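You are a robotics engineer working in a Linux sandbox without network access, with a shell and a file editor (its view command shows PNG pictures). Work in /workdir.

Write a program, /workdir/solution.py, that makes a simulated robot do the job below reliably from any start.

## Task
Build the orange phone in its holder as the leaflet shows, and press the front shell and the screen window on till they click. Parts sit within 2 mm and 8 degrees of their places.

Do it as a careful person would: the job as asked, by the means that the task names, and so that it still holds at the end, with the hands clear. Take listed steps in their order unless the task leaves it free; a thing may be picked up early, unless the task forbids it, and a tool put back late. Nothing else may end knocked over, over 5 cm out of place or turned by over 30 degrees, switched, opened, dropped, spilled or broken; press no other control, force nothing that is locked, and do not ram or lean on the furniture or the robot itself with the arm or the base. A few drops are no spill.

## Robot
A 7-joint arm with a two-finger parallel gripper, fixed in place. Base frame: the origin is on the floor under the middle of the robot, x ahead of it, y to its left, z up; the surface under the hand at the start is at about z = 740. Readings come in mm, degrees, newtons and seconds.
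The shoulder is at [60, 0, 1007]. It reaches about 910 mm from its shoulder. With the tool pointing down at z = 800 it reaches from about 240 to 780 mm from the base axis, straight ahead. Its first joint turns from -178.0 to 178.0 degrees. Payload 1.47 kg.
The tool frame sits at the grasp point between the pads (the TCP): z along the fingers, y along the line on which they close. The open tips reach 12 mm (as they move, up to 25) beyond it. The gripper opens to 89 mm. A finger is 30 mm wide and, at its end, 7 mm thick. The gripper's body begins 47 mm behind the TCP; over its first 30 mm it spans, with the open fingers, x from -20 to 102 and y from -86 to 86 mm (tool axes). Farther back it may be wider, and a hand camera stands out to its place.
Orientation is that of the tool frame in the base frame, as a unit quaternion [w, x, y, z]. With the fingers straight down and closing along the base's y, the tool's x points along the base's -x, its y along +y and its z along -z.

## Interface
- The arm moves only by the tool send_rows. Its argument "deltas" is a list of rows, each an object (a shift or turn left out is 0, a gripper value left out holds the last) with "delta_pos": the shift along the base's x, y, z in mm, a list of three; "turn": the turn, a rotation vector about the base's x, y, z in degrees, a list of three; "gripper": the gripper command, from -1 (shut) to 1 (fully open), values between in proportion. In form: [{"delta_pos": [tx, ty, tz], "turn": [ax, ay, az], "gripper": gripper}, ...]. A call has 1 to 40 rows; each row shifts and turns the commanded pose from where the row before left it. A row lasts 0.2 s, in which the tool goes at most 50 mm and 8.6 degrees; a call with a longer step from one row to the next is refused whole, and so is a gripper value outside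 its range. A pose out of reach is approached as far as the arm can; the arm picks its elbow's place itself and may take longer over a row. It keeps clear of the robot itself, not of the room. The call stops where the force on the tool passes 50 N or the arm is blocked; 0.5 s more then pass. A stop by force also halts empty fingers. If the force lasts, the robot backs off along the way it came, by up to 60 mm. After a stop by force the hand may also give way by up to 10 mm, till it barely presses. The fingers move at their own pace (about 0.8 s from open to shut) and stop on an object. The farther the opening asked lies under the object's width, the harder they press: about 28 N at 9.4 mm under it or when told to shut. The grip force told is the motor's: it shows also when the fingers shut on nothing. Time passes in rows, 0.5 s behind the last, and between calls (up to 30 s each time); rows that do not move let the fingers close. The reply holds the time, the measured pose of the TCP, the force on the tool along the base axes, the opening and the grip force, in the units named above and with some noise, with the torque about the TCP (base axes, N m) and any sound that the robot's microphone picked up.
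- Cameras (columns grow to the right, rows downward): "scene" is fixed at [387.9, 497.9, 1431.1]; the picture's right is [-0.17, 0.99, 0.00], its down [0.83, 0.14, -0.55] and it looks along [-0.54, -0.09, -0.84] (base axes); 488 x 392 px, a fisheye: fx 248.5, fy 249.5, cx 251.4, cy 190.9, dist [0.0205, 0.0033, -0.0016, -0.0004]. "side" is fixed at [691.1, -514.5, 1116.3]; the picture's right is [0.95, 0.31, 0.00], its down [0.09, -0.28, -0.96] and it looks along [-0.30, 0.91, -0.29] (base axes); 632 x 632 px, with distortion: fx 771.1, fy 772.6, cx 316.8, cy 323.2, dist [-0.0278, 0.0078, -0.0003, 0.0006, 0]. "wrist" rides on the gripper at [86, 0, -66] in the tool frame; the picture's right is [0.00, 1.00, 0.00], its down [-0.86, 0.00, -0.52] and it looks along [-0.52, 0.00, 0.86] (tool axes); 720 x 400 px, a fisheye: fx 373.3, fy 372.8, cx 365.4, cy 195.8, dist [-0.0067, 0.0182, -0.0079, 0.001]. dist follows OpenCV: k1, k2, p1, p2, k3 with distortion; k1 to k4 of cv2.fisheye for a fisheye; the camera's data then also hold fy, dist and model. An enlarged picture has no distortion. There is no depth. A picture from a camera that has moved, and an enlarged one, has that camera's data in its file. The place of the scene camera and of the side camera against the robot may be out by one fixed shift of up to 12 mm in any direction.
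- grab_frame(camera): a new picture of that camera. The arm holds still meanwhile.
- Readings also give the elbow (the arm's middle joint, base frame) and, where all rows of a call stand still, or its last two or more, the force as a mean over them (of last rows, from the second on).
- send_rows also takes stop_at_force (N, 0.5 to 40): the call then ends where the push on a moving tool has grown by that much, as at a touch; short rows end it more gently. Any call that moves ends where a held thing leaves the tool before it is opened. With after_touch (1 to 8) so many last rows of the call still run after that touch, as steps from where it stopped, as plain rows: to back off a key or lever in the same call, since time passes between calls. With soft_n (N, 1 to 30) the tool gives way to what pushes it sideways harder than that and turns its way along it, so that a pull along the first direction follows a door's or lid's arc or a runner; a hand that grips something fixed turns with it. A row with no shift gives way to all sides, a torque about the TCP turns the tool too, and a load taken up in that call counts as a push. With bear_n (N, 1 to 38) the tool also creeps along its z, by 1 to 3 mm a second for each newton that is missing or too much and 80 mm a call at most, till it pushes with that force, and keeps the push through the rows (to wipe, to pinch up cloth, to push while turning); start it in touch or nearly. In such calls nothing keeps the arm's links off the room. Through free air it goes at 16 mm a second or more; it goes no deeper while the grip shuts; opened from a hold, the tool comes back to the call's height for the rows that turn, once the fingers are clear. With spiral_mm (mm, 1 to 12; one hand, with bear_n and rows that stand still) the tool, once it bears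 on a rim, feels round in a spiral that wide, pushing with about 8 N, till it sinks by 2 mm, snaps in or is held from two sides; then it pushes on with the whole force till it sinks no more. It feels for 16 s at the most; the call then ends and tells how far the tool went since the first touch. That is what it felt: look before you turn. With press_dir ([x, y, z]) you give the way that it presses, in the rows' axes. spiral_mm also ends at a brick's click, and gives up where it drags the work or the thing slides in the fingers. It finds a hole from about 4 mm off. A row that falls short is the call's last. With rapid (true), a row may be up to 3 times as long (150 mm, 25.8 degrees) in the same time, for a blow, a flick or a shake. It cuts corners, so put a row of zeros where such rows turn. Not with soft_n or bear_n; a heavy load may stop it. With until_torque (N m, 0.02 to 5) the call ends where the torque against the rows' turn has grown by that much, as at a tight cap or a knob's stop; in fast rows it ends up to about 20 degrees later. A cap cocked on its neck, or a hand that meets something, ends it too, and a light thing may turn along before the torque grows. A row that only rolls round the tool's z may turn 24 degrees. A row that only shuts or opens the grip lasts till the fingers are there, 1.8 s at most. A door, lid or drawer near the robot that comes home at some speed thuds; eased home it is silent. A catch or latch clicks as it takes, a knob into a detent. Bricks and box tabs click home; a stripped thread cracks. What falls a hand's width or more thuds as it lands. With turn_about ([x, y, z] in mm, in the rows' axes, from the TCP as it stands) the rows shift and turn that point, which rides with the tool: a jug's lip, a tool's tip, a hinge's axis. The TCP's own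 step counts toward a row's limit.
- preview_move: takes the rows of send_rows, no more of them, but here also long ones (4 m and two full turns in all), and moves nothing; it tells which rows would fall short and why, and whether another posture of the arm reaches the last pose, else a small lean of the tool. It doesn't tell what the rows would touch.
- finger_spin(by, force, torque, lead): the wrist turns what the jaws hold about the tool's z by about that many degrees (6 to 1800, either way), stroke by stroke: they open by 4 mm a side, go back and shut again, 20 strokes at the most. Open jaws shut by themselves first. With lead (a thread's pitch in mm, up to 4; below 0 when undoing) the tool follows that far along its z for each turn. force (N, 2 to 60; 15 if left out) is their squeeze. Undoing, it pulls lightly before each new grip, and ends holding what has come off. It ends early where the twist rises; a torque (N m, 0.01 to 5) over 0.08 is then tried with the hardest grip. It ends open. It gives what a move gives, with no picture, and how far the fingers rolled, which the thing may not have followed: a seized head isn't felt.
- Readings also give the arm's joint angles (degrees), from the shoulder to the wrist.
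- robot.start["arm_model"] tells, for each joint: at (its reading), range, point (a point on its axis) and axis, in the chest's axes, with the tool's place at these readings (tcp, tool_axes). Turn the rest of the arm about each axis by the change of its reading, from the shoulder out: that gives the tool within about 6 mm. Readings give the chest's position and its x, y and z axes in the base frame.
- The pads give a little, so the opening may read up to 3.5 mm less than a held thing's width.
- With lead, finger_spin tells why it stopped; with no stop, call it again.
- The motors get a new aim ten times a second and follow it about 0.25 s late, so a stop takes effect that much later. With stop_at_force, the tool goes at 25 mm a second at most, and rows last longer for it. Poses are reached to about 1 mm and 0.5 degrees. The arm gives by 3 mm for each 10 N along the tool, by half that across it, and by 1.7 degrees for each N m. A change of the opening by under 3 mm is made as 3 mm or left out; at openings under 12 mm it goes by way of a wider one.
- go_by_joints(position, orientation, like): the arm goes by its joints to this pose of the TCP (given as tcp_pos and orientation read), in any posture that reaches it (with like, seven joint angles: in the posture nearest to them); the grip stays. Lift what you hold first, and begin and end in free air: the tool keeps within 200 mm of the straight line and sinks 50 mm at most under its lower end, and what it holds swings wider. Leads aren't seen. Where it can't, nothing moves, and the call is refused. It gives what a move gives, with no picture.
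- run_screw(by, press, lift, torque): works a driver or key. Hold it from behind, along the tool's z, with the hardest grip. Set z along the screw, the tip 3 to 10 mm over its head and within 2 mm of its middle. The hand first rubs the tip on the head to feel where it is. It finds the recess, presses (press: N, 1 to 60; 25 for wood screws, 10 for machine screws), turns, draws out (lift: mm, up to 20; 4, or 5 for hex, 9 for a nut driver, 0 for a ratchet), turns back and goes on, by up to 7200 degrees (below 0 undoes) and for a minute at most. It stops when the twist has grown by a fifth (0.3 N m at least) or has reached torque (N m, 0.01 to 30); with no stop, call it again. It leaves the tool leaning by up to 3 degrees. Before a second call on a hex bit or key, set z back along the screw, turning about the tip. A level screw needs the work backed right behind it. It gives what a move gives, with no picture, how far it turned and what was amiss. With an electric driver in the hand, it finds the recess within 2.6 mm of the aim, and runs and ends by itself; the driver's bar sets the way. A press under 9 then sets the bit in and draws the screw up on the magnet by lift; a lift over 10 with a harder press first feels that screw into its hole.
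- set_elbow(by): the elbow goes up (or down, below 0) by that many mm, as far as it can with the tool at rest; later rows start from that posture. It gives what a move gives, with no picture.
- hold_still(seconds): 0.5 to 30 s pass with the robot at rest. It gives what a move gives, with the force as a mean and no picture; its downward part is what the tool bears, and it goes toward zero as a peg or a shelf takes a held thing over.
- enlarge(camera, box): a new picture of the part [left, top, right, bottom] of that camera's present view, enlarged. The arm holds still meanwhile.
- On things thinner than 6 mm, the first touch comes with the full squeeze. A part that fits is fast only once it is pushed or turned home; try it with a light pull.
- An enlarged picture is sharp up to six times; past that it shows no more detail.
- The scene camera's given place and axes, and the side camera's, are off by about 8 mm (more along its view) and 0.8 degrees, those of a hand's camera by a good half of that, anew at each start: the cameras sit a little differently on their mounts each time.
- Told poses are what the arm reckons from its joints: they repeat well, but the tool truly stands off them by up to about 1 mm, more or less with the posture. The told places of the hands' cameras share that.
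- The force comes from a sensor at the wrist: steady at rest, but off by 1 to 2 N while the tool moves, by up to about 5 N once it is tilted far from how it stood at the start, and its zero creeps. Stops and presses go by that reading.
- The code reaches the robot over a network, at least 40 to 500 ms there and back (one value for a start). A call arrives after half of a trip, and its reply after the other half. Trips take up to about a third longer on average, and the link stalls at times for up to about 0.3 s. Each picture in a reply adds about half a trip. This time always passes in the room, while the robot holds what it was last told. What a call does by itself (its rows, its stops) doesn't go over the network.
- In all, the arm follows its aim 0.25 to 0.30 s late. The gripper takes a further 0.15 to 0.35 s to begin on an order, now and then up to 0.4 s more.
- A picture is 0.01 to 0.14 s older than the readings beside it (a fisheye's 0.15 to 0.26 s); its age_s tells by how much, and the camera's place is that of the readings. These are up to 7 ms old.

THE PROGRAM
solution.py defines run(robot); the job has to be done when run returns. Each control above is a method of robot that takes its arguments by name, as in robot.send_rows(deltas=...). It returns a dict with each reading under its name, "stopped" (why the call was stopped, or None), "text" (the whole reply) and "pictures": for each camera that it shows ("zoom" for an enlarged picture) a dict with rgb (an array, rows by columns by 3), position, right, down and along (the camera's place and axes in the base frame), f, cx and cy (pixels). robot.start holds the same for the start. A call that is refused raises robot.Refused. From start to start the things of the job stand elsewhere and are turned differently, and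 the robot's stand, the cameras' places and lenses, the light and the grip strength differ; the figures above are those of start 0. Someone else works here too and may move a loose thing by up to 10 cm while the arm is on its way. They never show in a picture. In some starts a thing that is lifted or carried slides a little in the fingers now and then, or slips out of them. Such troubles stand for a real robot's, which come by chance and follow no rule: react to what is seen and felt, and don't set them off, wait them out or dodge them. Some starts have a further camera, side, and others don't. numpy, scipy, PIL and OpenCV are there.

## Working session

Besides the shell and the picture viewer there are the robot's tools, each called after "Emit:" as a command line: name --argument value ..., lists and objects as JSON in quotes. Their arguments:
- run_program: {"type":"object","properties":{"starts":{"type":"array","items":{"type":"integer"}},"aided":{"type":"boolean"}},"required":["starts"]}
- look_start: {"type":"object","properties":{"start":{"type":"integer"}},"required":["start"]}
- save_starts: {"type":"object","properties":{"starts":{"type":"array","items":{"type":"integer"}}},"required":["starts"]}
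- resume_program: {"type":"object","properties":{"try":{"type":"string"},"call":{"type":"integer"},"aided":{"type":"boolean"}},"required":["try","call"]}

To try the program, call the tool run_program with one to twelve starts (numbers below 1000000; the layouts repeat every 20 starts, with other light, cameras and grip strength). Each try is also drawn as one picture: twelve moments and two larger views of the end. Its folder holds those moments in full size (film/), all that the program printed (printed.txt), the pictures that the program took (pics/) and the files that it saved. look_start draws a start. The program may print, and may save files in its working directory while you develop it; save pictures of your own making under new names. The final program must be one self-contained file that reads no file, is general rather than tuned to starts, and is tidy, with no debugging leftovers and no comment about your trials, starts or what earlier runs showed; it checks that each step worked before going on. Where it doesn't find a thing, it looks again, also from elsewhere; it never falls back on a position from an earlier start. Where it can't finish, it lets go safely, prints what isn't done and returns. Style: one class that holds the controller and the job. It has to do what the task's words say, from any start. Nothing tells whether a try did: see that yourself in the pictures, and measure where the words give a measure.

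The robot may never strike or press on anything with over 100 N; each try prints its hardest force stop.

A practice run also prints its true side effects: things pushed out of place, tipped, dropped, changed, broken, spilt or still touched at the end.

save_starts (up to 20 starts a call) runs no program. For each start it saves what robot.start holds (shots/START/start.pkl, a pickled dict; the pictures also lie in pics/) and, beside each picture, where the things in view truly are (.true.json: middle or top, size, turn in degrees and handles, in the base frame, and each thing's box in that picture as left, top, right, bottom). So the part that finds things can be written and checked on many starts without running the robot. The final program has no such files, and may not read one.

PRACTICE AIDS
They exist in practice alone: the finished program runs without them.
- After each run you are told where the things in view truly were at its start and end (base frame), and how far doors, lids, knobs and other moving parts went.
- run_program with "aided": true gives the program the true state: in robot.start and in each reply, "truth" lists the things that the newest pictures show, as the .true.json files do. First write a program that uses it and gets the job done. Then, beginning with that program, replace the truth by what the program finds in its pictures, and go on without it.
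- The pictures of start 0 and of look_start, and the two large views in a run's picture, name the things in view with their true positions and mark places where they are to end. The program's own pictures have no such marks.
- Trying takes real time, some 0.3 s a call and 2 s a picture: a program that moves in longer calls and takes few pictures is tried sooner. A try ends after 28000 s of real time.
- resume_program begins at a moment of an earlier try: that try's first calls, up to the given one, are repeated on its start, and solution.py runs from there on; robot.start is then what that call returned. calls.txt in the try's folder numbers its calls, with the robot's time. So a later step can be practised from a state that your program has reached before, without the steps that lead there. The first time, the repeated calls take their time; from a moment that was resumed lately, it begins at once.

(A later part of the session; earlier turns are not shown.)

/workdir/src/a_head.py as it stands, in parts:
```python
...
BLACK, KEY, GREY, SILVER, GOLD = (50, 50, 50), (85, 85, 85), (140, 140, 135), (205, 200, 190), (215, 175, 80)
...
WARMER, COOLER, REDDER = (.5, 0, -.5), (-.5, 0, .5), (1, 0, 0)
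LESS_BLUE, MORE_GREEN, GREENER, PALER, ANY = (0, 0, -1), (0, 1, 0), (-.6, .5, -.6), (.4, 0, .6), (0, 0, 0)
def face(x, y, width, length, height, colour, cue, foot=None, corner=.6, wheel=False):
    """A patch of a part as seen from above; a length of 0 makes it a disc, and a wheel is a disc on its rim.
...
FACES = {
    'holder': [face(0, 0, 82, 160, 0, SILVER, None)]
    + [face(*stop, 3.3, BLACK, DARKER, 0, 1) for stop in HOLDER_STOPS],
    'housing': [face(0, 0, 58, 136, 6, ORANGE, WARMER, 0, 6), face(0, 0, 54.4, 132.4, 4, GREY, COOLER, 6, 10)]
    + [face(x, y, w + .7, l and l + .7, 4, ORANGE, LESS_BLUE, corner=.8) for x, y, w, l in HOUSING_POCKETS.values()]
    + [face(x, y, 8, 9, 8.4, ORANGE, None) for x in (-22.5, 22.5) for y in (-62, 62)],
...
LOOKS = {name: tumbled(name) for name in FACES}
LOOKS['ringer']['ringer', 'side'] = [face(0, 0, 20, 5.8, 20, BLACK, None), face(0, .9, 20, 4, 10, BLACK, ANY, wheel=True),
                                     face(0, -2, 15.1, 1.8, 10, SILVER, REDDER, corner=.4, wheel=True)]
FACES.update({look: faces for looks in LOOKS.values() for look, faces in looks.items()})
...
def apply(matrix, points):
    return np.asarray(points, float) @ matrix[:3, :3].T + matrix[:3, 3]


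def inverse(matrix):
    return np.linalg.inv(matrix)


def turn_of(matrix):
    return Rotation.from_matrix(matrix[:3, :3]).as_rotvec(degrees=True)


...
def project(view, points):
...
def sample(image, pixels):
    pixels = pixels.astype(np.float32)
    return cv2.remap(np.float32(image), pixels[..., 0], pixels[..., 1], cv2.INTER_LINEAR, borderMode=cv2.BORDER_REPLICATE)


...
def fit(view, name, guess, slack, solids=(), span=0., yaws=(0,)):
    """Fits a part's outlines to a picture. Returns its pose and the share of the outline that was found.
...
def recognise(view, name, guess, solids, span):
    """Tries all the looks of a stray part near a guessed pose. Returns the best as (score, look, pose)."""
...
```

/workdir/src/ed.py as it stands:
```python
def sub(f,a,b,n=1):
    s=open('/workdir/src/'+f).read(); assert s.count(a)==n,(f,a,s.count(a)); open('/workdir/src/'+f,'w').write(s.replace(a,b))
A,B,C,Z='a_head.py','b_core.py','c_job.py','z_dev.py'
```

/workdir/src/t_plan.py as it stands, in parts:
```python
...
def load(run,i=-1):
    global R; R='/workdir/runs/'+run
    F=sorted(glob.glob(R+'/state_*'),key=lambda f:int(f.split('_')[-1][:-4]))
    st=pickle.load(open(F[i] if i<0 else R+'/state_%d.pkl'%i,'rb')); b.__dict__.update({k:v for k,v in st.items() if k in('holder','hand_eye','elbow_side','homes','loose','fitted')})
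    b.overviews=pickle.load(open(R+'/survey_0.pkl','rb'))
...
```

```bash
cd /workdir; cat > t_ring2.py <<'E'
import sys,pickle,re,glob,time,itertools
exec(open('/workdir/src/a_head.py').read())
np.set_printoptions(precision=2,suppress=True,linewidth=200)
C=[('040_start1268',(158,185,212,130)),('040_start1233',(348,376,320)),('031_start1094',(73,69)),('032_start1115',(68,)),('040_start1234',(260,288))]
data=[]
for d,ks in C:
    d=glob.glob('runs/'+d+'*')[0]
    for k in ks:
        f=pickle.load(open(d+'/fit%04d.pkl'%k,'rb'))
        v=f['view']; v['image']=cv2.imread(d+'/img%04d.jpg'%v['id'])[:,:,::-1].astype(np.float32)
        data.append(f); print(d,k,f['name'],'%.2f'%f['f'],'pixel %.3f'%(np.linalg.norm(v['camera'][:3,3]-f['M'][:3,3])/v['focal'][0]), apply(inverse(f['M']),v['camera'][:3,3]))
look=('ringer','side')
def ev():
    return np.array([fit(f['view'],look,f['guess'],f['slack'],f['solids'],f['span'],f['yaws'])[1] for f in data])
if __name__=='__main__':
    print(ev())
    for tb,ts in itertools.product((3.6,4,4.4,4.8),(1.2,1.6,2.0,2.4)):
        FACES[look]=[face(0, 0, 20, 5.8, 20, BLACK, None), face(0, 2.9-tb/2, 20, tb, 10, BLACK, ANY, wheel=True),
                                     face(0, 2.9-tb-ts/2, 15.1, ts, 10, SILVER, REDDER, corner=.4, wheel=True)]
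        r=np.array([fit(f['view'],look,f['M'],f['slack'],f['solids'],1.5,(-3,0,3))[1] for f in data])
        print(tb,ts,r,'%.2f'%r.mean())
E
python t_ring2.py
```

```text
runs/040_start1268 158 ('ringer', 'side') 0.08 pixel 0.182 [ 21.93  14.87 167.13]
runs/040_start1268 185 ('ringer', 'side') 0.02 pixel 0.182 [ 22.    14.7  168.37]
runs/040_start1268 212 ('ringer', 'side') 0.09 pixel 0.169 [ 18.85  13.63 167.81]
runs/040_start1268 130 ('ringer', 'side') 0.60 pixel 0.181 [-20.18   8.08 167.63]
runs/040_start1233 348 ('ringer', 'side') 0.00 pixel 0.170 [  1.68   2.36 170.09]
runs/040_start1233 376 ('ringer', 'side') 0.00 pixel 0.170 [  0.84   1.23 170.05]
runs/040_start1233 320 ('ringer', 'side') 0.68 pixel 0.171 [ -2.44  -6.18 169.1 ]
runs/031_start1094 73 ('ringer', 'side') 0.15 pixel 0.169 [  0.39   1.16 170.35]
runs/031_start1094 69 ('ringer', 'side') 0.61 pixel 0.183 [  1.44  -5.68 169.99]
runs/032_start1115 68 ('ringer', 'side') 0.16 pixel 0.173 [ -2.63   0.76 169.78]
runs/040_start1234 260 ('ringer', 'side') 0.49 pixel 0.170 [  1.92  -4.42 170.35]
runs/040_start1234 288 ('ringer', 'side') 0.58 pixel 0.169 [ -3.62   0.23 170.37]
[0.15 0.04 0.13 0.54 0.   0.01 0.67 0.25 0.6  0.21 0.49 0.59]
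3.6 1.2 [0.22 0.09 0.15 0.02 0.64 0.68 0.   0.3  0.02 0.81 0.66 0.82] 0.37
3.6 1.6 [0.5  0.5  0.27 0.2  0.   0.12 0.65 0.12 0.37 0.22 0.51 0.65] 0.34
3.6 2.0 [0.43 0.06 0.42 0.31 0.   0.12 0.52 0.16 0.62 0.26 0.48 0.63] 0.33
3.6 2.4 [0.14 0.15 0.16 0.04 0.   0.15 0.14 0.11 0.3  0.28 0.42 0.63] 0.21
4 1.2 [0.23 0.09 0.18 0.02 0.53 0.56 0.74 0.24 0.61 0.6  0.77 0.72] 0.44
4 1.6 [0.65 0.64 0.65 0.25 0.49 0.01 0.68 0.07 0.67 0.11 0.2  0.55] 0.41
4 2.0 [0.14 0.08 0.13 0.28 0.   0.06 0.58 0.1  0.68 0.21 0.71 0.54] 0.29
4 2.4 [0.14 0.15 0.16 0.04 0.   0.1  0.55 0.05 0.54 0.22 0.56 0.55] 0.26
4.4 1.2 [0.56 0.54 0.54 0.43 0.6  0.7  0.44 0.65 0.4  0.71 0.53 0.81] 0.58
4.4 1.6 [0.47 0.47 0.21 0.39 0.39 0.52 0.52 0.55 0.54 0.54 0.39 0.77] 0.48
4.4 2.0 [0.15 0.06 0.11 0.22 0.37 0.52 0.37 0.5  0.33 0.54 0.45 0.72] 0.36
4.4 2.4 [0.13 0.43 0.17 0.38 0.39 0.51 0.37 0.5  0.33 0.54 0.35 0.72] 0.40
4.8 1.2 [0.49 0.09 0.15 0.51 0.51 0.67 0.53 0.36 0.38 0.59 0.52 0.68] 0.46
4.8 1.6 [0.51 0.5  0.27 0.42 0.   0.12 0.49 0.08 0.4  0.28 0.34 0.51] 0.33
4.8 2.0 [0.15 0.06 0.17 0.5  0.42 0.14 0.43 0.1  0.45 0.44 0.49 0.5 ] 0.32
4.8 2.4 [0.09 0.11 0.21 0.49 0.29 0.2  0.35 0.11 0.31 0.44 0.   0.51] 0.26
```

```bash
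cd /workdir; cat > /tmp/t.py <<'E'
__name__='x'
exec(open('/workdir/t_ring2.py').read())
ims=[]
for f in data:
    v=f['view']; t=np.arange(-13,13,.08); ty=np.arange(-7,7,.08)
    g=np.stack([*np.meshgrid(t,ty),np.full((len(ty),len(t)),15.)],-1)
    im=sample(v['image'],project(v,apply(f['M'],g))); im=np.clip(im*1.3,0,255).astype(np.uint8)[:,:,::-1].copy()
    for y in range(-6,7): cv2.line(im,(0,int((y+7)/.08)),(8 if y else 16,int((y+7)/.08)),(0,255,255))
    ims.append(im)
cv2.imwrite('v/a.png',np.vstack([np.hstack(ims[i:i+4]) for i in (0,4,8)]))
E
python /tmp/t.py >/dev/null
```

```text
(no output)
```

View /workdir/v/a.png

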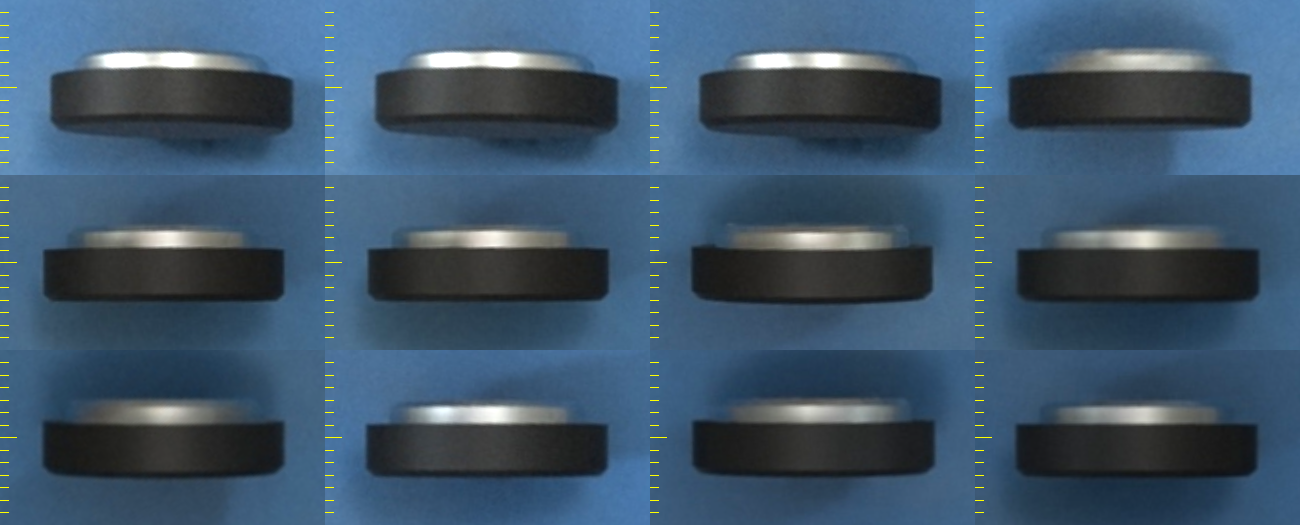

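```bash
cd /workdir; cat > /tmp/t.py <<'E'
__name__='x'
exec(open('/workdir/t_ring2.py').read())
for tb,ts,c in itertools.product((4.1,4.2,4.3),(1.2,1.35,1.5),(.4,2)):
    FACES[look]=[face(0, 0, 20, 5.8, 20, BLACK, None), face(0, 2.9-tb/2, 20, tb, 10, BLACK, ANY, wheel=True),
                                 face(0, 2.9-tb-ts/2, 15.1, ts, 10, SILVER, REDDER, corner=min(c,.6), wheel=True) if c<1 else face(0, 2.9-tb-ts/2, 12.5, ts, 16, SILVER, REDDER, corner=.5)]
    r=ev()
    print(tb,ts,c,r,'%.2f'%r.mean())
E
python /tmp/t.py | tail -18
```

```text
4.1 1.2 0.4 [0.33 0.36 0.16 0.02 0.66 0.76 0.74 0.19 0.01 0.65 0.74 0.91] 0.46
4.1 1.2 2 [0.26 0.58 0.18 0.72 0.84 0.91 0.75 0.82 0.81 0.87 0.95 0.87] 0.71
4.1 1.35 0.4 [0.68 0.66 0.69 0.53 0.72 0.75 0.74 0.74 0.31 0.79 0.73 0.91] 0.69
4.1 1.35 2 [0.47 0.68 0.51 0.85 0.96 0.97 0.76 0.94 0.83 1.   0.94 0.98] 0.82
4.1 1.5 0.4 [0.68 0.67 0.69 0.53 0.72 0.73 0.7  0.71 0.31 0.76 0.71 0.8 ] 0.67
4.1 1.5 2 [0.66 0.67 0.7  0.73 0.96 0.97 0.76 0.94 0.83 0.98 0.93 0.98] 0.84
4.2 1.2 0.4 [0.64 0.64 0.15 0.42 0.73 0.8  0.74 0.3  0.29 0.93 0.73 0.92] 0.61
4.2 1.2 2 [0.47 0.6  0.32 0.69 0.91 0.96 0.77 0.83 0.84 0.87 0.97 0.88] 0.76
4.2 1.35 0.4 [0.66 0.66 0.69 0.53 0.73 0.76 0.73 0.74 0.31 0.83 0.74 0.92] 0.69
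4.2 1.35 2 [0.6  0.73 0.65 0.75 0.98 0.99 0.78 0.95 0.84 0.97 0.96 0.98] 0.85
4.2 1.5 0.4 [0.65 0.66 0.67 0.53 0.73 0.72 0.66 0.72 0.31 0.75 0.39 0.89] 0.64
4.2 1.5 2 [0.66 0.68 0.69 0.76 0.95 0.95 0.65 0.93 0.81 0.95 0.81 0.94] 0.81
4.3 1.2 0.4 [0.58 0.63 0.61 0.44 0.75 0.9  0.7  0.86 0.31 0.93 0.73 0.92] 0.70
4.3 1.2 2 [0.58 0.53 0.59 0.59 0.97 0.97 0.71 0.85 0.84 0.94 0.97 0.97] 0.79
4.3 1.35 0.4 [0.65 0.65 0.66 0.49 0.72 0.8  0.69 0.8  0.31 0.92 0.73 0.91] 0.69
4.3 1.35 2 [0.62 0.69 0.68 0.7  0.97 0.97 0.68 0.94 0.84 0.97 0.96 0.97] 0.83
4.3 1.5 0.4 [0.58 0.58 0.6  0.44 0.   0.35 0.59 0.71 0.03 0.74 0.   0.74] 0.45
4.3 1.5 2 [0.63 0.66 0.67 0.72 0.9  0.91 0.6  0.91 0.77 0.94 0.8  0.92] 0.78
```

```bash
cd /workdir/src; cat > /tmp/e.py <<'E'
from ed import *
sub(A,"""[face(0, 0, 20, 5.8, 20, BLACK, None), face(0, .9, 20, 4, 10, BLACK, ANY, wheel=True),
                                     face(0, -2, 15.1, 1.8, 10, SILVER, REDDER, corner=.4, wheel=True)]""","""[face(0, 0, 20, 5.8, 20, BLACK, None), face(0, .8, 20, 4.2, 10, BLACK, ANY, wheel=True),
                                     face(0, -2, 12.5, 1.4, 16, SILVER, REDDER, corner=.5)]""")
E
PYTHONPATH=. python /tmp/e.py; cd ..; cat > /tmp/t.py <<'E'
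__name__='x'
exec(open('/workdir/t_ring2.py').read())
for f in data:
    s,l,w=recognise(f['view'],'ringer',f['guess'],f['solids'],f['span']); print('%.2f'%s,l,(inverse(f['M'])@w)[:3,3],turn_of(inverse(f['M'])@w))
E
python /tmp/t.py | tail -12; cat src/b_core.py
```

```text
0.67 ('ringer', 'side') [-0.02  0.1  -0.18] [-0.    0.    0.39]
0.69 ('ringer', 'side') [-0.01  0.07 -0.03] [-0.   -0.    0.28]
0.69 ('ringer', 'side') [-0.04  0.11 -0.32] [-0.   -0.    0.28]
0.88 ('ringer', 'side') [ 0.05  0.06 -0.32] [-0.    0.    0.28]
0.96 ('ringer', 'side') [ 0.03  0.15 -0.58] [ 0.    0.   -0.02]
0.96 ('ringer', 'side') [ 0.01  0.13 -0.69] [ 0.    0.   -0.04]
0.89 ('ringer', 'side') [ 0.02  0.21 -1.08] [ 0.   -0.    0.04]
0.95 ('ringer', 'side') [-0.01  0.18 -0.17] [ 0.   -0.   -0.03]
0.92 ('ringer', 'side') [-0.    0.1  -0.62] [-0.  0.  0.]
0.96 ('ringer', 'side') [-0.    0.18 -0.38] [ 0.   -0.   -0.06]
0.98 ('ringer', 'side') [-0.    0.02 -0.16] [-0.  0.  0.]
0.96 ('ringer', 'side') [ 0.    0.2  -0.43] [ 0.   -0.    0.02]


class PhoneBuilder:
    """Finds the holder and the parts with the wrist camera, and fits the parts by sight and by feel."""

    def __init__(self, robot):
        self.robot = robot
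        self.reply = robot.start
        self.aim = self.tool()
        self.lens = robot.start['pictures']['wrist']
        self.mount = inverse(self.aim) @ self.told_camera(self.lens)
        self.hand_eye = self.mount
        self.balance = np.ones(3, np.float32)
        self.opening = self.reply['opening']
        self.elbow_side = 1
        self.clicked = False
        self.shaken = False
        self.felt_bias = 0
        self.holder = None
        self.fitted = {}
        self.homes = {}
        self.loose = {}
        self.overviews = []
        self.before = []
        self.chart = None
        self.held = None
        self.width = 0

    # Moving

    def tool(self):
        w, x, y, z = self.reply['orientation']
        return pose(self.reply['tcp_pos'], Rotation.from_quat([x, y, z, w]).as_rotvec(degrees=True))

    def force(self):
        return np.array(self.reply['contact_force'], float)

    def rows(self, start, goal, step):
        shift, turn = goal[:3, 3] - start[:3, 3], turn_of(goal @ inverse(start))
        count = int(max(1, np.ceil(np.linalg.norm(shift) / step), np.ceil(np.linalg.norm(turn) / 8)))
        return [{'delta_pos': (shift / count).tolist(), 'turn': (turn / count).tolist()}] * count

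    def move(self, *legs, opening=None, settle=0, **options):
        """Goes through legs of (pose, mm a row). Returns whether it got to the end unstopped."""
        rows, goal = [], self.aim
        for target, step in legs:
            rows, goal = rows + self.rows(goal, target, step), target
        rows += [{}] * settle
        if opening is not None:
            self.opening = opening
            rows = [{**row, 'gripper': float(np.clip(opening / 44.5 - 1, -1, 1))} for row in rows or [{}]]
        for first in range(0, len(rows), 40):
            self.reply = self.robot.send_rows(deltas=rows[first:first + 40], **options)
            for sound in re.findall('snap|click|pop', self.reply.get('heard', '')):
                self.clicked = sound != 'pop'
            if self.reply['stopped']:
                self.aim = self.tool()
                return False
        # The arm lands off its aim, partly by chance and partly for good; the aim takes over the lasting part.
        miss, load = inverse(goal) @ self.tool(), np.linalg.norm(self.force())
        astray = np.linalg.norm(miss[:3, 3]) > 4 + load
        share = 1 if astray else .4 if legs and load < 2.5 else 0
        self.aim = goal @ pose(share * miss[:3, 3], share * turn_of(miss))
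        return not astray

    def kinematics(self, joints):
        """The tool's pose at these joint angles, the joints' axes and places, and the Jacobian."""
        model, chest = self.robot.start['arm_model'], self.robot.start['chest position']
        link, axes, points = pose(chest), [], []
        for axis, point, turn in zip(np.array(model['axis']), np.array(model['point']), joints - model['at']):
            axes.append(link[:3, :3] @ axis)
            points.append(apply(link, point))
            link = link @ pose(point, axis * turn)
            link[:3, 3] -= link[:3, :3] @ point
        tool = link @ np.r_[np.c_[np.transpose(model['tool_axes']), model['tcp']], [[0, 0, 0, 1]]]
        return tool, np.array(axes), points, np.r_[np.cross(axes, tool[:3, 3] - points).T / 300, np.transpose(axes)]

    def posture(self, goal, swivel=40):
        """Joint angles for a pose, or None. The elbow is swung to one side, away from the arm's singular postures."""
        swivel, bearing = swivel * self.elbow_side, bearing_of(goal)
        joints = (np.array([bearing, 45, 0, 120, 0, 40, bearing - yaw_of(goal)])
                  + np.sign(swivel) * np.array([55, 0, -60, 0, 70, 0, -55]))
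        limits = np.array(self.robot.start['arm_model']['range'])
        for _ in range(40):
            tool, axes, points, jacobian = self.kinematics(joints)
            miss = np.r_[(goal[:3, 3] - tool[:3, 3]) / 300, np.radians(turn_of(goal @ inverse(tool))),
                         -.3 * (np.sin(np.radians(swivel)) + axes[3, 2])]
            if np.linalg.norm(miss) < 2e-3:
                joints[6] = (joints[6] + 180) % 360 - 180
                free = (joints > limits[:, 0] + JOINT_MARGINS).all() and (joints < limits[:, 1] - JOINT_MARGINS).all()
                at_mast = points[2][0] < -50 and points[2][1] > 0
                return joints if free and not at_mast and np.linalg.norm(jacobian, -2) > .12 else None
            slope = np.r_[jacobian, [np.r_[.3 * np.cross(axes[:3], axes[3])[:, 2], np.zeros(4)]]]
            step = np.degrees(np.linalg.solve(slope.T @ slope + 1e-3 * np.eye(7), slope.T @ miss))
            joints = joints + step / max(1, abs(step).max() / 15)
        return None

    def clear(self, tool, opening=89):
        """Whether the hand is clear of what stands round the work."""
        tips = [(x, side * (opening / 2 + 7), finger_reach(opening)) for x in (-15, 15) for side in (-1, 1)]
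        for points, margin in ((HAND, 13), (tips, 4)):
            x, y, height = (apply(inverse(self.holder) @ tool, points) + (0, 0, HOLDER_TOP - TABLE)).T
            if ((y > LEAFLET_FOOT - margin + LEAFLET_SLOPE * height) | (x < MATS_END) & (height < CLUTTER_HEIGHT)).any():
                return False
        return True

    def reaches(self, tool, opening=89):
        return self.clear(tool, opening) and self.posture(tool) is not None

    def swing(self, goal):
        """Goes to a pose in free air by the joints, into the planned posture."""
        x, y, z, w = Rotation.from_matrix(goal[:3, :3]).as_quat()
        for swivel in (40, 25, 10, -25):
            joints = self.posture(goal, swivel)
            if joints is None:
                continue
            sweep = (self.kinematics(between)[0] for between in np.linspace(self.reply['joint angles'], joints, 14)[1:])
            if self.holder is not None and not all(map(self.clear, sweep)):
                continue
            try:
                self.reply = self.robot.go_by_joints(position=goal[:3, 3].tolist(), orientation=[w, x, y, z],
                                                     like=joints.tolist())
            except self.robot.Refused:
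                continue
            self.aim = self.tool() if self.reply['stopped'] else goal
            return not self.reply['stopped']
        return False

    def unwind(self):
        """Rises and sets the elbow right, if it has wandered. Returns whether it had."""
        planned = self.posture(self.aim)
        wandered = 0 if planned is None else abs(planned - self.reply['joint angles']).max()
        if wandered > 22:
            self.move((raised(self.aim, TABLE + 90 + wandered), 35))
            if not self.swing(self.aim):
                self.swing(lookout(bearing_of(self.holder)))
        return wandered > 22

    def route(self, start, goal, step):
        """Legs from one pose to another, with the hand turning the way that its last joint allows."""
        ends = [self.posture(start), self.posture(goal)]
        roll = 0 if any(joints is None for joints in ends) else ends[0][6] - ends[1][6]
        if abs(roll) < 140:
            return [(start, step), (goal, step)]
        halfway = pose((start[:3, 3] + goal[:3, 3]) / 2, (0, 0, roll / 2)) @ shifted(start, -start[:3, 3])
        return [(start, step), (halfway, step), (goal, step)]

    def travel(self, goal, opening=None):
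        """Takes the hand over the work to a pose. Returns whether it got there."""
        def go():
            return self.move(*self.route(raised(self.aim, TABLE + 62), raised(goal, TABLE + 62), 40), (goal, 12),
                             opening=opening, settle=7)

        if self.aim[2, 3] < TABLE + 55:
            self.move((raised(self.aim, TABLE + 62), 12))
        self.unwind()
        if not go():
            self.move((raised(self.aim, TABLE + 200), 25))
            return self.swing(raised(goal, TABLE + 200)) and go()
        singular = np.linalg.norm(self.kinematics(np.array(self.reply['joint angles']))[3], -2) < .08
        return go() if singular and goal[2, 3] < TABLE + 90 and self.unwind() else True

    def carry(self, goal):
        """Takes a part gently to a pose in free air, by a way over the work if the arm can't go straight."""
        return self.move(*self.route(self.aim, goal, 12), settle=5) or self.holds() and self.travel(goal)

    def land(self, goal):
        """Comes down slowly to a pose, again while the arm lands off it. Too low does less harm than too high."""
        for attempt in range(9):
            if not self.move((shifted(goal, (0, 0, 2)), 3), (goal, .5), settle=1):
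                return False
            miss = self.tool()[:3, 3] - goal[:3, 3]
            if -.22 - .1 * attempt < miss[2] < .22 + .02 * attempt and np.linalg.norm(miss[:2]) < .66 + .12 * attempt:
                break
        return True

    def touch(self, depth, fast=0):
        """Feels straight down by up to `depth`, the first `fast` mm quickly. Returns whether it met something."""
        start = self.aim
        if self.move((shifted(start, (0, 0, -fast)), 1.2), (shifted(start, (0, 0, -depth)), .5), stop_at_force=3):
            return False
        self.aim = shifted(start, (0, 0, self.tool()[2, 3] - start[2, 3]))
        return True

    def fingertip_height(self):
        reach = finger_reach(self.reply['opening'] if self.reply['opening'] > 1 else -2)
        return apply(self.tool(), [(x, 0, reach) for x in (-15, 15)])[:, 2].min()

    # Seeing

    @staticmethod
    def told_camera(picture):
        axes = Rotation.from_matrix(np.c_[picture['right'], picture['down'], picture['along']])
        return pose(picture['position'], axes.as_rotvec(degrees=True))

    def view_of(self, picture, field=200):
        tool = self.told_camera(picture) @ inverse(self.mount)
        return dict(image=picture['rgb'].astype(np.float32), tool=tool, camera=tool @ self.hand_eye,
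                    centre=np.array([picture['cx'], picture['cy']]), field=field, balance=self.balance,
                    fingers=[(tool, finger_blocks(self.reply['opening']))],
                    focal=np.array([picture['f'], picture.get('fy', picture['f'])]),
                    fisheye=picture['dist'] if picture.get('model') == 'fisheye' else None)

    def photo(self, points, margin=10):
        """An enlarged picture from the wrist that holds these points with a margin in mm."""
        lens = {**self.view_of(self.lens), 'camera': self.tool() @ self.hand_eye}
        limit = np.array(lens['image'].shape[1::-1])
        pixels = project(lens, points).reshape(-1, 2).clip(0, limit)
        pad = margin * lens['focal'][0] / np.linalg.norm(np.mean(points, 0) - lens['camera'][:3, 3])
        half = np.clip(np.ptp(pixels, axis=0).max() / 2 + pad, 62, limit.min() / 2)
        middle = np.clip((pixels.min(0) + pixels.max(0)) / 2, half, limit - half)
        reply = self.robot.enlarge(camera='wrist', box=np.r_[middle - half, middle + half].tolist())
        return self.view_of(reply['pictures']['zoom'])

    def corners(self, name, where):
        width, length, height = SIZES[name]
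        return apply(where, [(x * width / 2, y * length / 2, z) for x in (-1, 1) for y in (-1, 1) for z in (0, height)])

    def viewpoint(self, point, yaw, lean, away):
        """The tool pose at which the camera looks straight at a point."""
        tool = attitude(yaw, lean)
        camera = tool @ self.hand_eye
        return shifted(tool, np.asarray(point) - camera[:3, 2] * away - camera[:3, 3])

    def find_holder(self):
        """Looks from the start pose, then from lookouts round the robot, until it sees the holder."""
        view = self.view_of(self.lens, 450)
        start = bearing_of(self.aim)
        self.move((raised(self.aim, 1100), 40), opening=89)
        for bearing in sorted((-45, -15, 15, 45, 75), key=lambda b: abs(b - start)) + [None]:
            likeness, guess = spot(view, 'holder', range(-180, 0, 5), HOLDER_TOP)[0]
            where, found = fit_holder(view, guess, 5)
            if likeness > .6 and found > .75:
                # The keypad end faces the robot.
                backward = where[:2, 1] @ where[:2, 3] < 0
                self.holder = pose((*where[:2, 3], HOLDER_TOP), (0, 0, yaw_of(where) + 180 * backward))
                return True
            if bearing is not None:
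                self.swing(lookout(bearing))
                self.move(settle=5)
                view = self.view_of(self.robot.grab_frame(camera='wrist')['pictures']['wrist'], 450)
        return False

    def calibrate(self):
        """Measures how the camera sits on the hand, from views of the holder and two touches on it."""
        # The elbow swings toward the robot's front, which keeps it off the mast behind.
        self.elbow_side = -1 if bearing_of(self.holder) > 0 else 1
        self.move((raised(self.aim, 1100), 40))
        self.swing(lookout(bearing_of(self.holder)))
        sights, touches = [], []

        def sight(span):
            view = self.photo(self.corners('holder', self.holder), 5)
            where, found = fit_holder(view, self.holder, span)
            if found > .75:
                sights.append((view['tool'], inverse(view['camera']) @ where))
                self.solve_hand_eye(sights, touches)
            return found > .75

        for yaw, lean in ((0, 25), (60, 25), (0, 45), (-60, 20), (0, 5)):
            holder = self.holder
            tool = self.viewpoint(holder[:3, 3], yaw_of(holder) + yaw, lean, 190)
            if self.posture(tool) is not None and self.travel(tool):
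                sight(12 if sights else 24)
        for lean in (0, 25):
            tool = self.holder @ tip_at((0, -30, 0), 0, lean, -2)
            self.travel(shifted(tool, (0, 0, 4)), opening=0)
            if self.touch(9) and sight(3):
                touches.append(sights[-1][1])
                self.solve_hand_eye(sights, touches)
        return len(sights) >= 5 and len(touches) == 2

    def solve_hand_eye(self, sights, touches):
        marks = self.corners('holder', np.eye(4))[::2]
        tips = [(x, 0, finger_reach(-2)) for x in (-15, 15)]

        def poses(x):
            return self.mount @ pose(x[:3], x[3:6]), self.holder @ pose(x[6:9], (0, 0, x[9]))

        def misses(x):
            hand_eye, holder = poses(x)
            return np.concatenate(
                [(apply(tool @ hand_eye @ seen, marks) - apply(holder, marks)).ravel() for tool, seen in sights]
                + [[20 * apply(inverse(hand_eye @ seen), tips)[:, 2].min() for seen in touches], x[:3] / 20, x[3:6] / 4])

        self.hand_eye, self.holder = poses(least_squares(misses, np.zeros(10)).x)

    def look_down(self, point, away):
        """Takes the camera above a point, or as nearly above it as the arm can. Returns whether it got there."""
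        tools = (self.viewpoint(point, yaw_of(self.holder) + yaw, lean, away) for yaw, lean in (
            (0, 31), (0, 22), (0, 12), (180, 31), (-90, 31), (90, 31), (0, 0), (180, 15), (-90, 15), (90, 15)))
        return any(self.travel(tool, opening=89) for tool in tools if self.reaches(tool))

    def wide_photo(self):
        camera = self.tool() @ self.hand_eye
        view = self.photo(apply(camera, [(0, 0, 100)]), 100)
        return {**view, 'image': view['image'].astype(np.uint8), 'fitted': set(self.fitted)}

    def survey(self, places):
        """Takes overview pictures above these places in the holder's frame."""
        views = [self.wide_photo() for x, y in places if self.look_down(apply(self.holder, (x, y, 0)), 290)]
        for view in views:
            colours = view['image'][::4, ::4].reshape(-1, 3)
            mat = colours[is_mat(colours)]
            if len(mat) > 1000:
                view['balance'] = self.balance = (MAT / np.median(mat, axis=0)).astype(np.float32)
        return views
```

```bash
cd /workdir/src; sed -n 1,340p c_job.py
```

```text
    def candidates(self, name, views, turns):
        """Poses at which these overview pictures seem to show the part top up, as (score, pose), best first."""
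        yaw, height = yaw_of(self.holder), MAT_TOP if name in UNPROPPED else POST_TOP
        spots = [(likeness - abs((yaw_of(guess) - yaw + 180) % 360 - 180) / 2000, guess, view)
                 for view in views for likeness, guess in spot(view, name, yaw + np.array(turns), height)
                 if self.may_be(name, guess)]
        scored = []
        for likeness, guess, view in sorted(spots, key=lambda item: -item[0])[:24]:
            where, found = fit(view, name, guess, freedom(name, 3, 0, 4), span=1.5, yaws=(-3, 0, 3))
            scored.append((likeness + found / 2, where))
        scored.sort(key=lambda item: -item[0])
        return [(score, where) for i, (score, where) in enumerate(scored)
                if all(distance(where, better) > 8 for _, better in scored[:i])]

    def may_be(self, name, where):
        """Whether the part can lie here: in front of the leaflet, and not where its twin is."""
        twins = [self.place(other) if other in self.fitted else self.loose.get(other)
                 for other in STEPS if other != name and FACES[other] is FACES[name]]
        return ((inverse(self.holder) @ where)[1, 3] < LEAFLET_FOOT + 7
                and all(twin is None or distance(where, twin) > 5 for twin in twins))

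    def take_stock(self):
        """Finds the parts on the mats, with a second round of pictures if need be. Returns whether the work can begin."""
        for places in (LOOKOUTS, SPARE_LOOKOUTS):
            self.overviews += self.survey(places)
            for name in [name for name in STEPS if name not in self.homes]:
                turns = (-5, 0, 5) if places is LOOKOUTS and name not in UNPROPPED else any_turn(name)
                for score, where in self.candidates(name, self.overviews, [0] if is_round(name) else turns)[:1]:
                    if score > .8:
                        self.homes[name] = self.loose[name] = where
            if len(self.homes) == len(STEPS):
                break
        return 'housing' in self.homes

    def inspect(self, name):
        """Measures a part from two places, if it lies as expected. Returns its pose and the last picture, or None."""
        if name not in self.loose:
            return None
        where, eyes, points, top = self.loose[name], [], [], (0, 0, FACES[name][0]['height'])
        for aside, span in ((50, 8), (0, 4)):
            where = self.presented(name, where)
            grip = self.grip(name, where)
            if grip is None:
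                return None
            beside = sorted((where @ grip @ pose((0, side, 0)) for side in {aside, -aside}),
                            key=lambda tool: distance(tool, self.holder))
            tools = [shifted(tool, (0, 0, lift)) for tool in beside for lift in (20, 35, 50)]
            if not any(self.travel(tool, opening=89) for tool in tools if self.reaches(tool)):
                return None
            view = self.photo(self.corners(name, where), 14)
            if is_small(name):
                where, found = fit(view, name, where, freedom(name, 5, 0, 5), view['fingers'], span, (-8, -4, 0, 4, 8))
            else:
                where, found = fit_loosely(view, name, where, view['fingers'], span, (-8, -4, 0, 4, 8))
            if found < .4:
                return None
            eyes.append(view['camera'][:3, 3])
            points.append(apply(where, top))
        off = crossing(eyes, points) - points[-1]
        return (shifted(where, off / 2), view) if -5 < where[2, 3] + off[2] - self.loose[name][2, 3] < 4 else None

    def place(self, name):
        """Where the holder or a fitted part is."""
        return self.holder if name == 'holder' else self.seat(name) @ self.fitted[name]

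    def seat(self, name):
        base, place, _ = STEPS[name]
        return self.place(base) @ pose(place)

    def built(self, without):
        """The holder and what is in it, as solids."""
        return [(self.place(name), blocks_of(name)) for name in ['holder', *self.fitted] if name != without]

    def solids(self, view, without):
        """What may hide a thing in the holder from the camera."""
        return view['fingers'] + self.built(without)

    def see_base(self, name, where):
        """Measures the holder and what the part goes on, with the part at `where`. Returns the picture, or None."""
        view = self.photo(self.corners(name, self.seat(name)), 70)
        base, part = STEPS[name][0], [(where, blocks_of(name))]
        holder, found = fit(view, 'holder', self.holder, freedom('holder', 2, 1, 1), self.solids(view, 'holder') + part, 2.5)
        if found < .5:
            return None
        self.holder = holder
        if name not in PLAY:
            seen, found = fit(view, MARKS.get(base, base), self.place(base), freedom(base, 1, 0, .5),
                              self.solids(view, base) + part, 1)
            if found > (.7 if base in MARKS else .5):
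                self.note(base, seen)
        return view

    def note(self, name, where):
        """Records where a fitted part sits, within the play that it has."""
        offset, (shift, turn) = inverse(self.seat(name)) @ where, PLAY.get(name, (2, 8))
        self.fitted[name] = pose((*offset[:2, 3].clip(-shift, shift), 0), (0, 0, yaw_of(offset).clip(-turn, turn)))
        self.loose.pop(name, None)

    def see_held(self, name):
        """Measures how the part sits in the fingers."""
        view = self.photo(self.corners(name, self.tool() @ self.held))
        where, found = fit(view, name, view['tool'] @ self.held, freedom(name, 3, 0, 3 * (not is_small(name))), view['fingers'], 4)
        if not is_small(name):
            slid, found_slid = fit(view, name, where, freedom(name, 5, 5, 5, 8), view['fingers'], 2)
            change = inverse(where) @ slid
            if found_slid > found + .12 and (abs(change[2, 3]) > 2.5 or abs(turn_of(change)).max() > 3):
                where, found = slid, found_slid
        held = inverse(view['tool']) @ where
        if found > .3 and abs(held[1, 3]) < 1.5:
            self.held = held

    # Fitting a part

    def grip(self, name, where):
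        """The tool's pose against the part, such that the arm reaches both the part and its seat."""
        yaws, leans, low, top, width = GRIPS[name]
        for yaw in yaws:
            for lean in leans:
                # The middle of the patch that the pads press on should lie at the middle of the part.
                slope = np.tan(np.radians(lean))
                back = .7 if is_round(name) else (top - low) * (1 / slope - slope) / 3 if lean else 0
                grip = tip_at(apply(pose(turn=(0, 0, yaw)), (0, -back, low)), yaw, lean, width)
                if all(self.reaches(place @ grip, width + 10) for place in (where, shifted(where, (0, 0, 20)), self.seat(name))):
                    return grip
        return None

    def presented(self, name, where):
        """A round part can be taken from any side; this turns its pose till the arm reaches it."""
        poses = (where @ pose(turn=(0, 0, turn)) for turn in TURNS if is_round(name))
        return next((turned for turned in poses if self.grip(name, turned) is not None), where)

    def holds(self):
        return self.held is not None and -2.5 < self.reply['opening'] - self.width < 1.5

    def clear_height(self):
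        """A height at which a part passes over everything on the mats and in the holder."""
        tops = [self.place(name)[2, 3] + max(block[5] for block in blocks_of(name)) for name in self.fitted]
        return max([POST_TOP + 9, *tops]) + 5

    def lift(self, height):
        self.move((shifted(self.aim, (0, 0, 3)), 1.5), (shifted(self.aim, (0, 0, max(5, height))), 6), settle=4)

    def pick(self, name, where, view):
        """Feels for the ground beside the part, which tells its height, then takes it. Returns whether it holds it."""
        grip, (_, _, low, _, width) = self.grip(name, where), GRIPS[name]
        if grip is None:
            return False
        self.move((shifted(where @ grip, (0, 0, 16)), 8), opening=max(width + 10, 18), settle=3)
        self.move((shifted(where @ grip, (0, 0, 9)), 4))
        touched, ground = self.touch(low + 22, fast=8), self.fingertip_height()
        gap = where[2, 3] - ground
        if touched and where[2, 2] > .999 and -2.5 < gap < 10:
            lower = gap - (POST_TOP - MAT_TOP) * (gap > 3.5)
            where, _ = fit(view, name, shifted(where, (0, 0, -lower)), freedom(name, 3, 0, 3), view['fingers'], 2)
        goal = where @ grip
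        blocked = ground + .3 - where[2, 3] - low
        if touched and blocked > 1.5 + 2 * (low < 0):
            return False
        self.land(shifted(goal, (0, 0, max(0, blocked) * touched)))
        self.move(opening=max(0, width - 10))
        # The closing fingers centre the part and square it up.
        off = inverse(self.tool()) @ goal
        self.held, self.width = pose(off[:3, 3] * (1, 0, 1), turn_of(off) * (0, 1, 0)) @ inverse(grip), width
        if self.holds():
            self.lift(self.clear_height() - where[2, 3])
        return self.holds()

    def insert(self, name):
        """Carries the part to its seat and sets it down till it goes in. Returns whether it got there."""
        _, place, entry = STEPS[name]
        depth, tip = entry - place[2], TIPPED.get(name, 0)
        dip = SIZES[name][1] / 2 * np.sin(np.radians(abs(tip)))
        down = depth - .8 if depth < 3.2 else 2.5 if name in CLICKING else 1.2

        def above(height, offset=(0, 0)):
            return self.seat(name) @ pose((*offset, height + dip), (tip, 0, 0)) @ inverse(self.held)

        def miss():
            return (inverse(self.seat(name)) @ self.tool() @ self.held)[:3, 3] - (0, 0, dip)

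        del self.loose[name]
        self.see_held(name)
        over = above(self.clear_height() - self.seat(name)[2, 3])
        if not self.holds() or not self.carry(over) or not self.holds():
            return False
        self.see_held(name)
        self.see_base(name, self.tool() @ self.held)
        self.move((above(depth + 4), 4), settle=1)
        levels = []
        for attempt in range(12):
            offset = .12 * max(0, attempt - 2) ** .8 * np.array([np.cos(2.4 * attempt), np.sin(2.4 * attempt)])
            for again in range(5):
                self.move((above(depth + 3, offset), 3), (above(depth + 1.5, offset), .5), settle=1)
                if not self.holds():
                    return False
                if abs(miss()[:2] - offset).max() < .3 + .05 * again:
                    break
            self.touch(1.5 + (1.5 if is_small(name) or name == 'cell' else depth + 1.5))
            if (not is_small(name) or name == 'call keys') and name != 'window' and miss()[2] > down - .5:
                self.rub(np.zeros(3), 1.8)
            levels.append(miss()[2])
            sunk, aside = depth - levels[-1], abs(miss()[:2]).max()
            if name == 'window':
                done = aside < .25 + .02 * attempt
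            elif name in PLAY:
                done = levels[-1] < down and aside < .55 + .1 * attempt or attempt > 2 and aside < .3
            else:
                done = (sunk > .8 or sunk > .25 and aside < .45 or max(levels) - levels[-1] > 1.2 and aside < .6
                        or attempt > (4 if is_small(name) else 1) and aside < .25)
            if done or attempt == 11:
                break
            self.move((shifted(self.aim, (0, 0, max(3, sunk + 2))), 1.5), settle=3)
            if not self.holds():
                break
            self.see_held(name)
            self.see_base(name, self.tool() @ self.held)
        for _ in range(4 * (name in WIDE)):
            sunk = self.place('housing')[2, 3] + 6.3 - self.fingertip_height()
            if sunk < 0:
                break
            self.move((shifted(self.aim, (0, 0, self.tool()[2, 3] - self.aim[2, 3] + sunk + .3)), .7), settle=2)
        return True

    def set_down(self):
        """Lowers what the hand holds till two touches agree that it rests on something."""
        for _ in range(4):
            height = self.fingertip_height() - TABLE
            self.touch(height + 6, fast=max(0, height - 22))
            if self.fingertip_height() - TABLE > height - 1.5:
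                break

    def release(self, room=4):
        """Opens the fingers a little if they hold something, and rises."""
        if self.holds():
            sprung = self.tool()[2, 3] - self.aim[2, 3]
            if sprung > .8:
                self.move((shifted(self.aim, (0, 0, sprung - .4)), 1))
        if self.held is not None and self.reply['opening'] > 1:
            self.move(opening=max(self.reply['opening'] + 1.5 + room, 13))
        self.held = None
        self.move((shifted(self.aim, (0, 0, 4)), 2), (shifted(self.aim, (0, 0, 18)), 7))

    def press(self):
        """Pushes down harder and harder, giving way sideways, till just past the click or to a limit of force."""
        zero = self.force() * (1, 1, 0)
        for _ in range(18):
            push, last = self.force() - zero, self.clicked
            spare = (30 if last else 42) - np.linalg.norm(self.force())
            step = (*np.clip(.3 * push[:2], -1.5, 1.5), -min(2.5, spare / 4))
            if spare < 2 or not self.move((shifted(self.aim, step), .6)) or last:
                break

    def feel(self, tip, point):
        """Comes down on a point from just above it. Returns how far above it the fingertips met something."""
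        self.move((tip, 3), settle=1)
        return self.fingertip_height() - point[2] if self.touch(self.fingertip_height() - point[2] + 4) else -np.inf

    def rub(self, toward, push=1.):
        """With a fingertip on a part, drags it by a shift and then round in a small circle, so that it drops in."""
        start = shifted(self.aim, (0, 0, -push))
        angles = np.linspace(0, 3 * np.pi, 13)
        ring = [toward + .8 * np.array([np.cos(angle), np.sin(angle), 0]) for angle in angles]
        self.move(*[(shifted(start, shift), .7) for shift in (0 * toward, toward, *ring, toward)])

    def see_seated(self, view, name):
        """Fits a part at its seat. Returns its pose and the share of its outline that was found."""
        return fit(view, MARKS.get(name, name), self.seat(name), freedom(name, 3, 0, 5), self.solids(view, name), 3, (-4, 0, 4))

    def check(self, name):
        """Looks at the part in its seat and feels whether it is down; rubs it in or presses it home as needed."""
        point, flat = FEEL_AT.get(name, (0, 0, SIZES[name][2])), name in FELT_FLAT
        looks = [tip_at(point, 0, lean, -2) for lean in (30, 25, 20, 10, 0)]
        look = next((tip for tip in looks if self.reaches(self.seat(name) @ tip)), looks[-1])
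        tip = looks[-1] if flat else look
        for attempt in range(6 if name in CLICKING else 4):
            self.travel(shifted(self.seat(name) @ look, (0, 0, 14)), opening=89)
            view = self.see_base(name, self.seat(name))
            if view is None:
                return False
            if is_small(name):
                view = self.photo(self.corners(name, self.seat(name)), 14)
            where, found = self.see_seated(view, name)
            if found < .4:
                if name not in CLICKING:
                    return False
                where = self.seat(name)
            self.loose[name], aside = where, abs(inverse(self.seat(name)) @ where)[:2, 3].max()
            self.move((shifted(self.seat(name) @ tip, (0, 0, 12)), 4), opening=0, settle=5)
            over = shifted(self.seat(name) @ tip, (0, 0, 7 if name in ('board', 'shell') else 4))
            top = apply(self.seat(name), point) + (0, 0, self.felt_bias * flat)
            proud = self.feel(over, top)
            there = proud > -1.6
            if name in CLICKING and there and proud < 2.4 and not self.clicked:
                self.press()
                proud = self.feel(over, top)
            if name in CLICKING:
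                sits = there and (self.clicked and proud < 1.8 or attempt > 2 and proud < .5 and aside < 1)
            else:
                sits = there and proud < (.85 if flat else .75) and aside < 1.3
            if sits:
                self.note(name, where)
                # The parts that are felt with the fingers upright serve as each other's gauge.
                self.felt_bias += proud * (flat and name not in CLICKING)
            elif there:
                self.rub(self.seat(name)[:3, 3] - where[:3, 3])
            self.move((shifted(self.tool(), (0, 0, 16)), 4))
            if sits or not there:
                return sits
        return False

    # Getting a stray part back

    def note_way(self, start, end):
        """Takes a picture of the stretch that a part is about to be carried over, to find it by if it falls."""
        self.before = self.survey([apply(inverse(self.holder), (start[:3, 3] + end[:3, 3]) / 2)[:2]])

    def relief(self, name, points):
        """The height of whatever, apart from the part itself, stands under these points."""
        heights = np.full(len(points), TABLE)
        levels = [np.c_[points[:, :2], np.full(len(points), level)] for level in (TABLE, MAT_TOP)]
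        for view in self.overviews + self.before:
            pixels = project(view, levels)
            heights[(in_picture(view, pixels, 0) & is_mat(sample(view['image'], pixels))).all(0)] = MAT_TOP
        solids = self.built(name) + [(where, blocks_of(other)) for other, where in self.loose.items() if other != name]
        for other, home in self.homes.items():
            width, length, _ = SIZES[other]
            solids.append((home, [(0, 0, width + 8, length + 8, 0, MAT_TOP - home[2, 3]), (0, 0, .8 * width, .8 * length, 0, 0)]))
        for where, blocks in solids:
            local = apply(inverse(where), points)[:, :2]
            for x, y, width, length, _, top in blocks:
                under = (abs(local - (x, y)) < (width / 2 + .3, length / 2 + .3)).all(1)
                heights[under] = np.maximum(heights[under], where[2, 3] + top)
        return heights

    def resting(self, name, where, eye):
        """Slides a pose along the line of sight from an eye to where the part would rest on what is there."""
        top = apply(where, (0, 0, SIZES[name][2]))
        for height in np.arange(HOLDER_TOP + 22, TABLE - 1, -1):
            point = ground_point(eye, top - eye, height + SIZES[name][2])
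```

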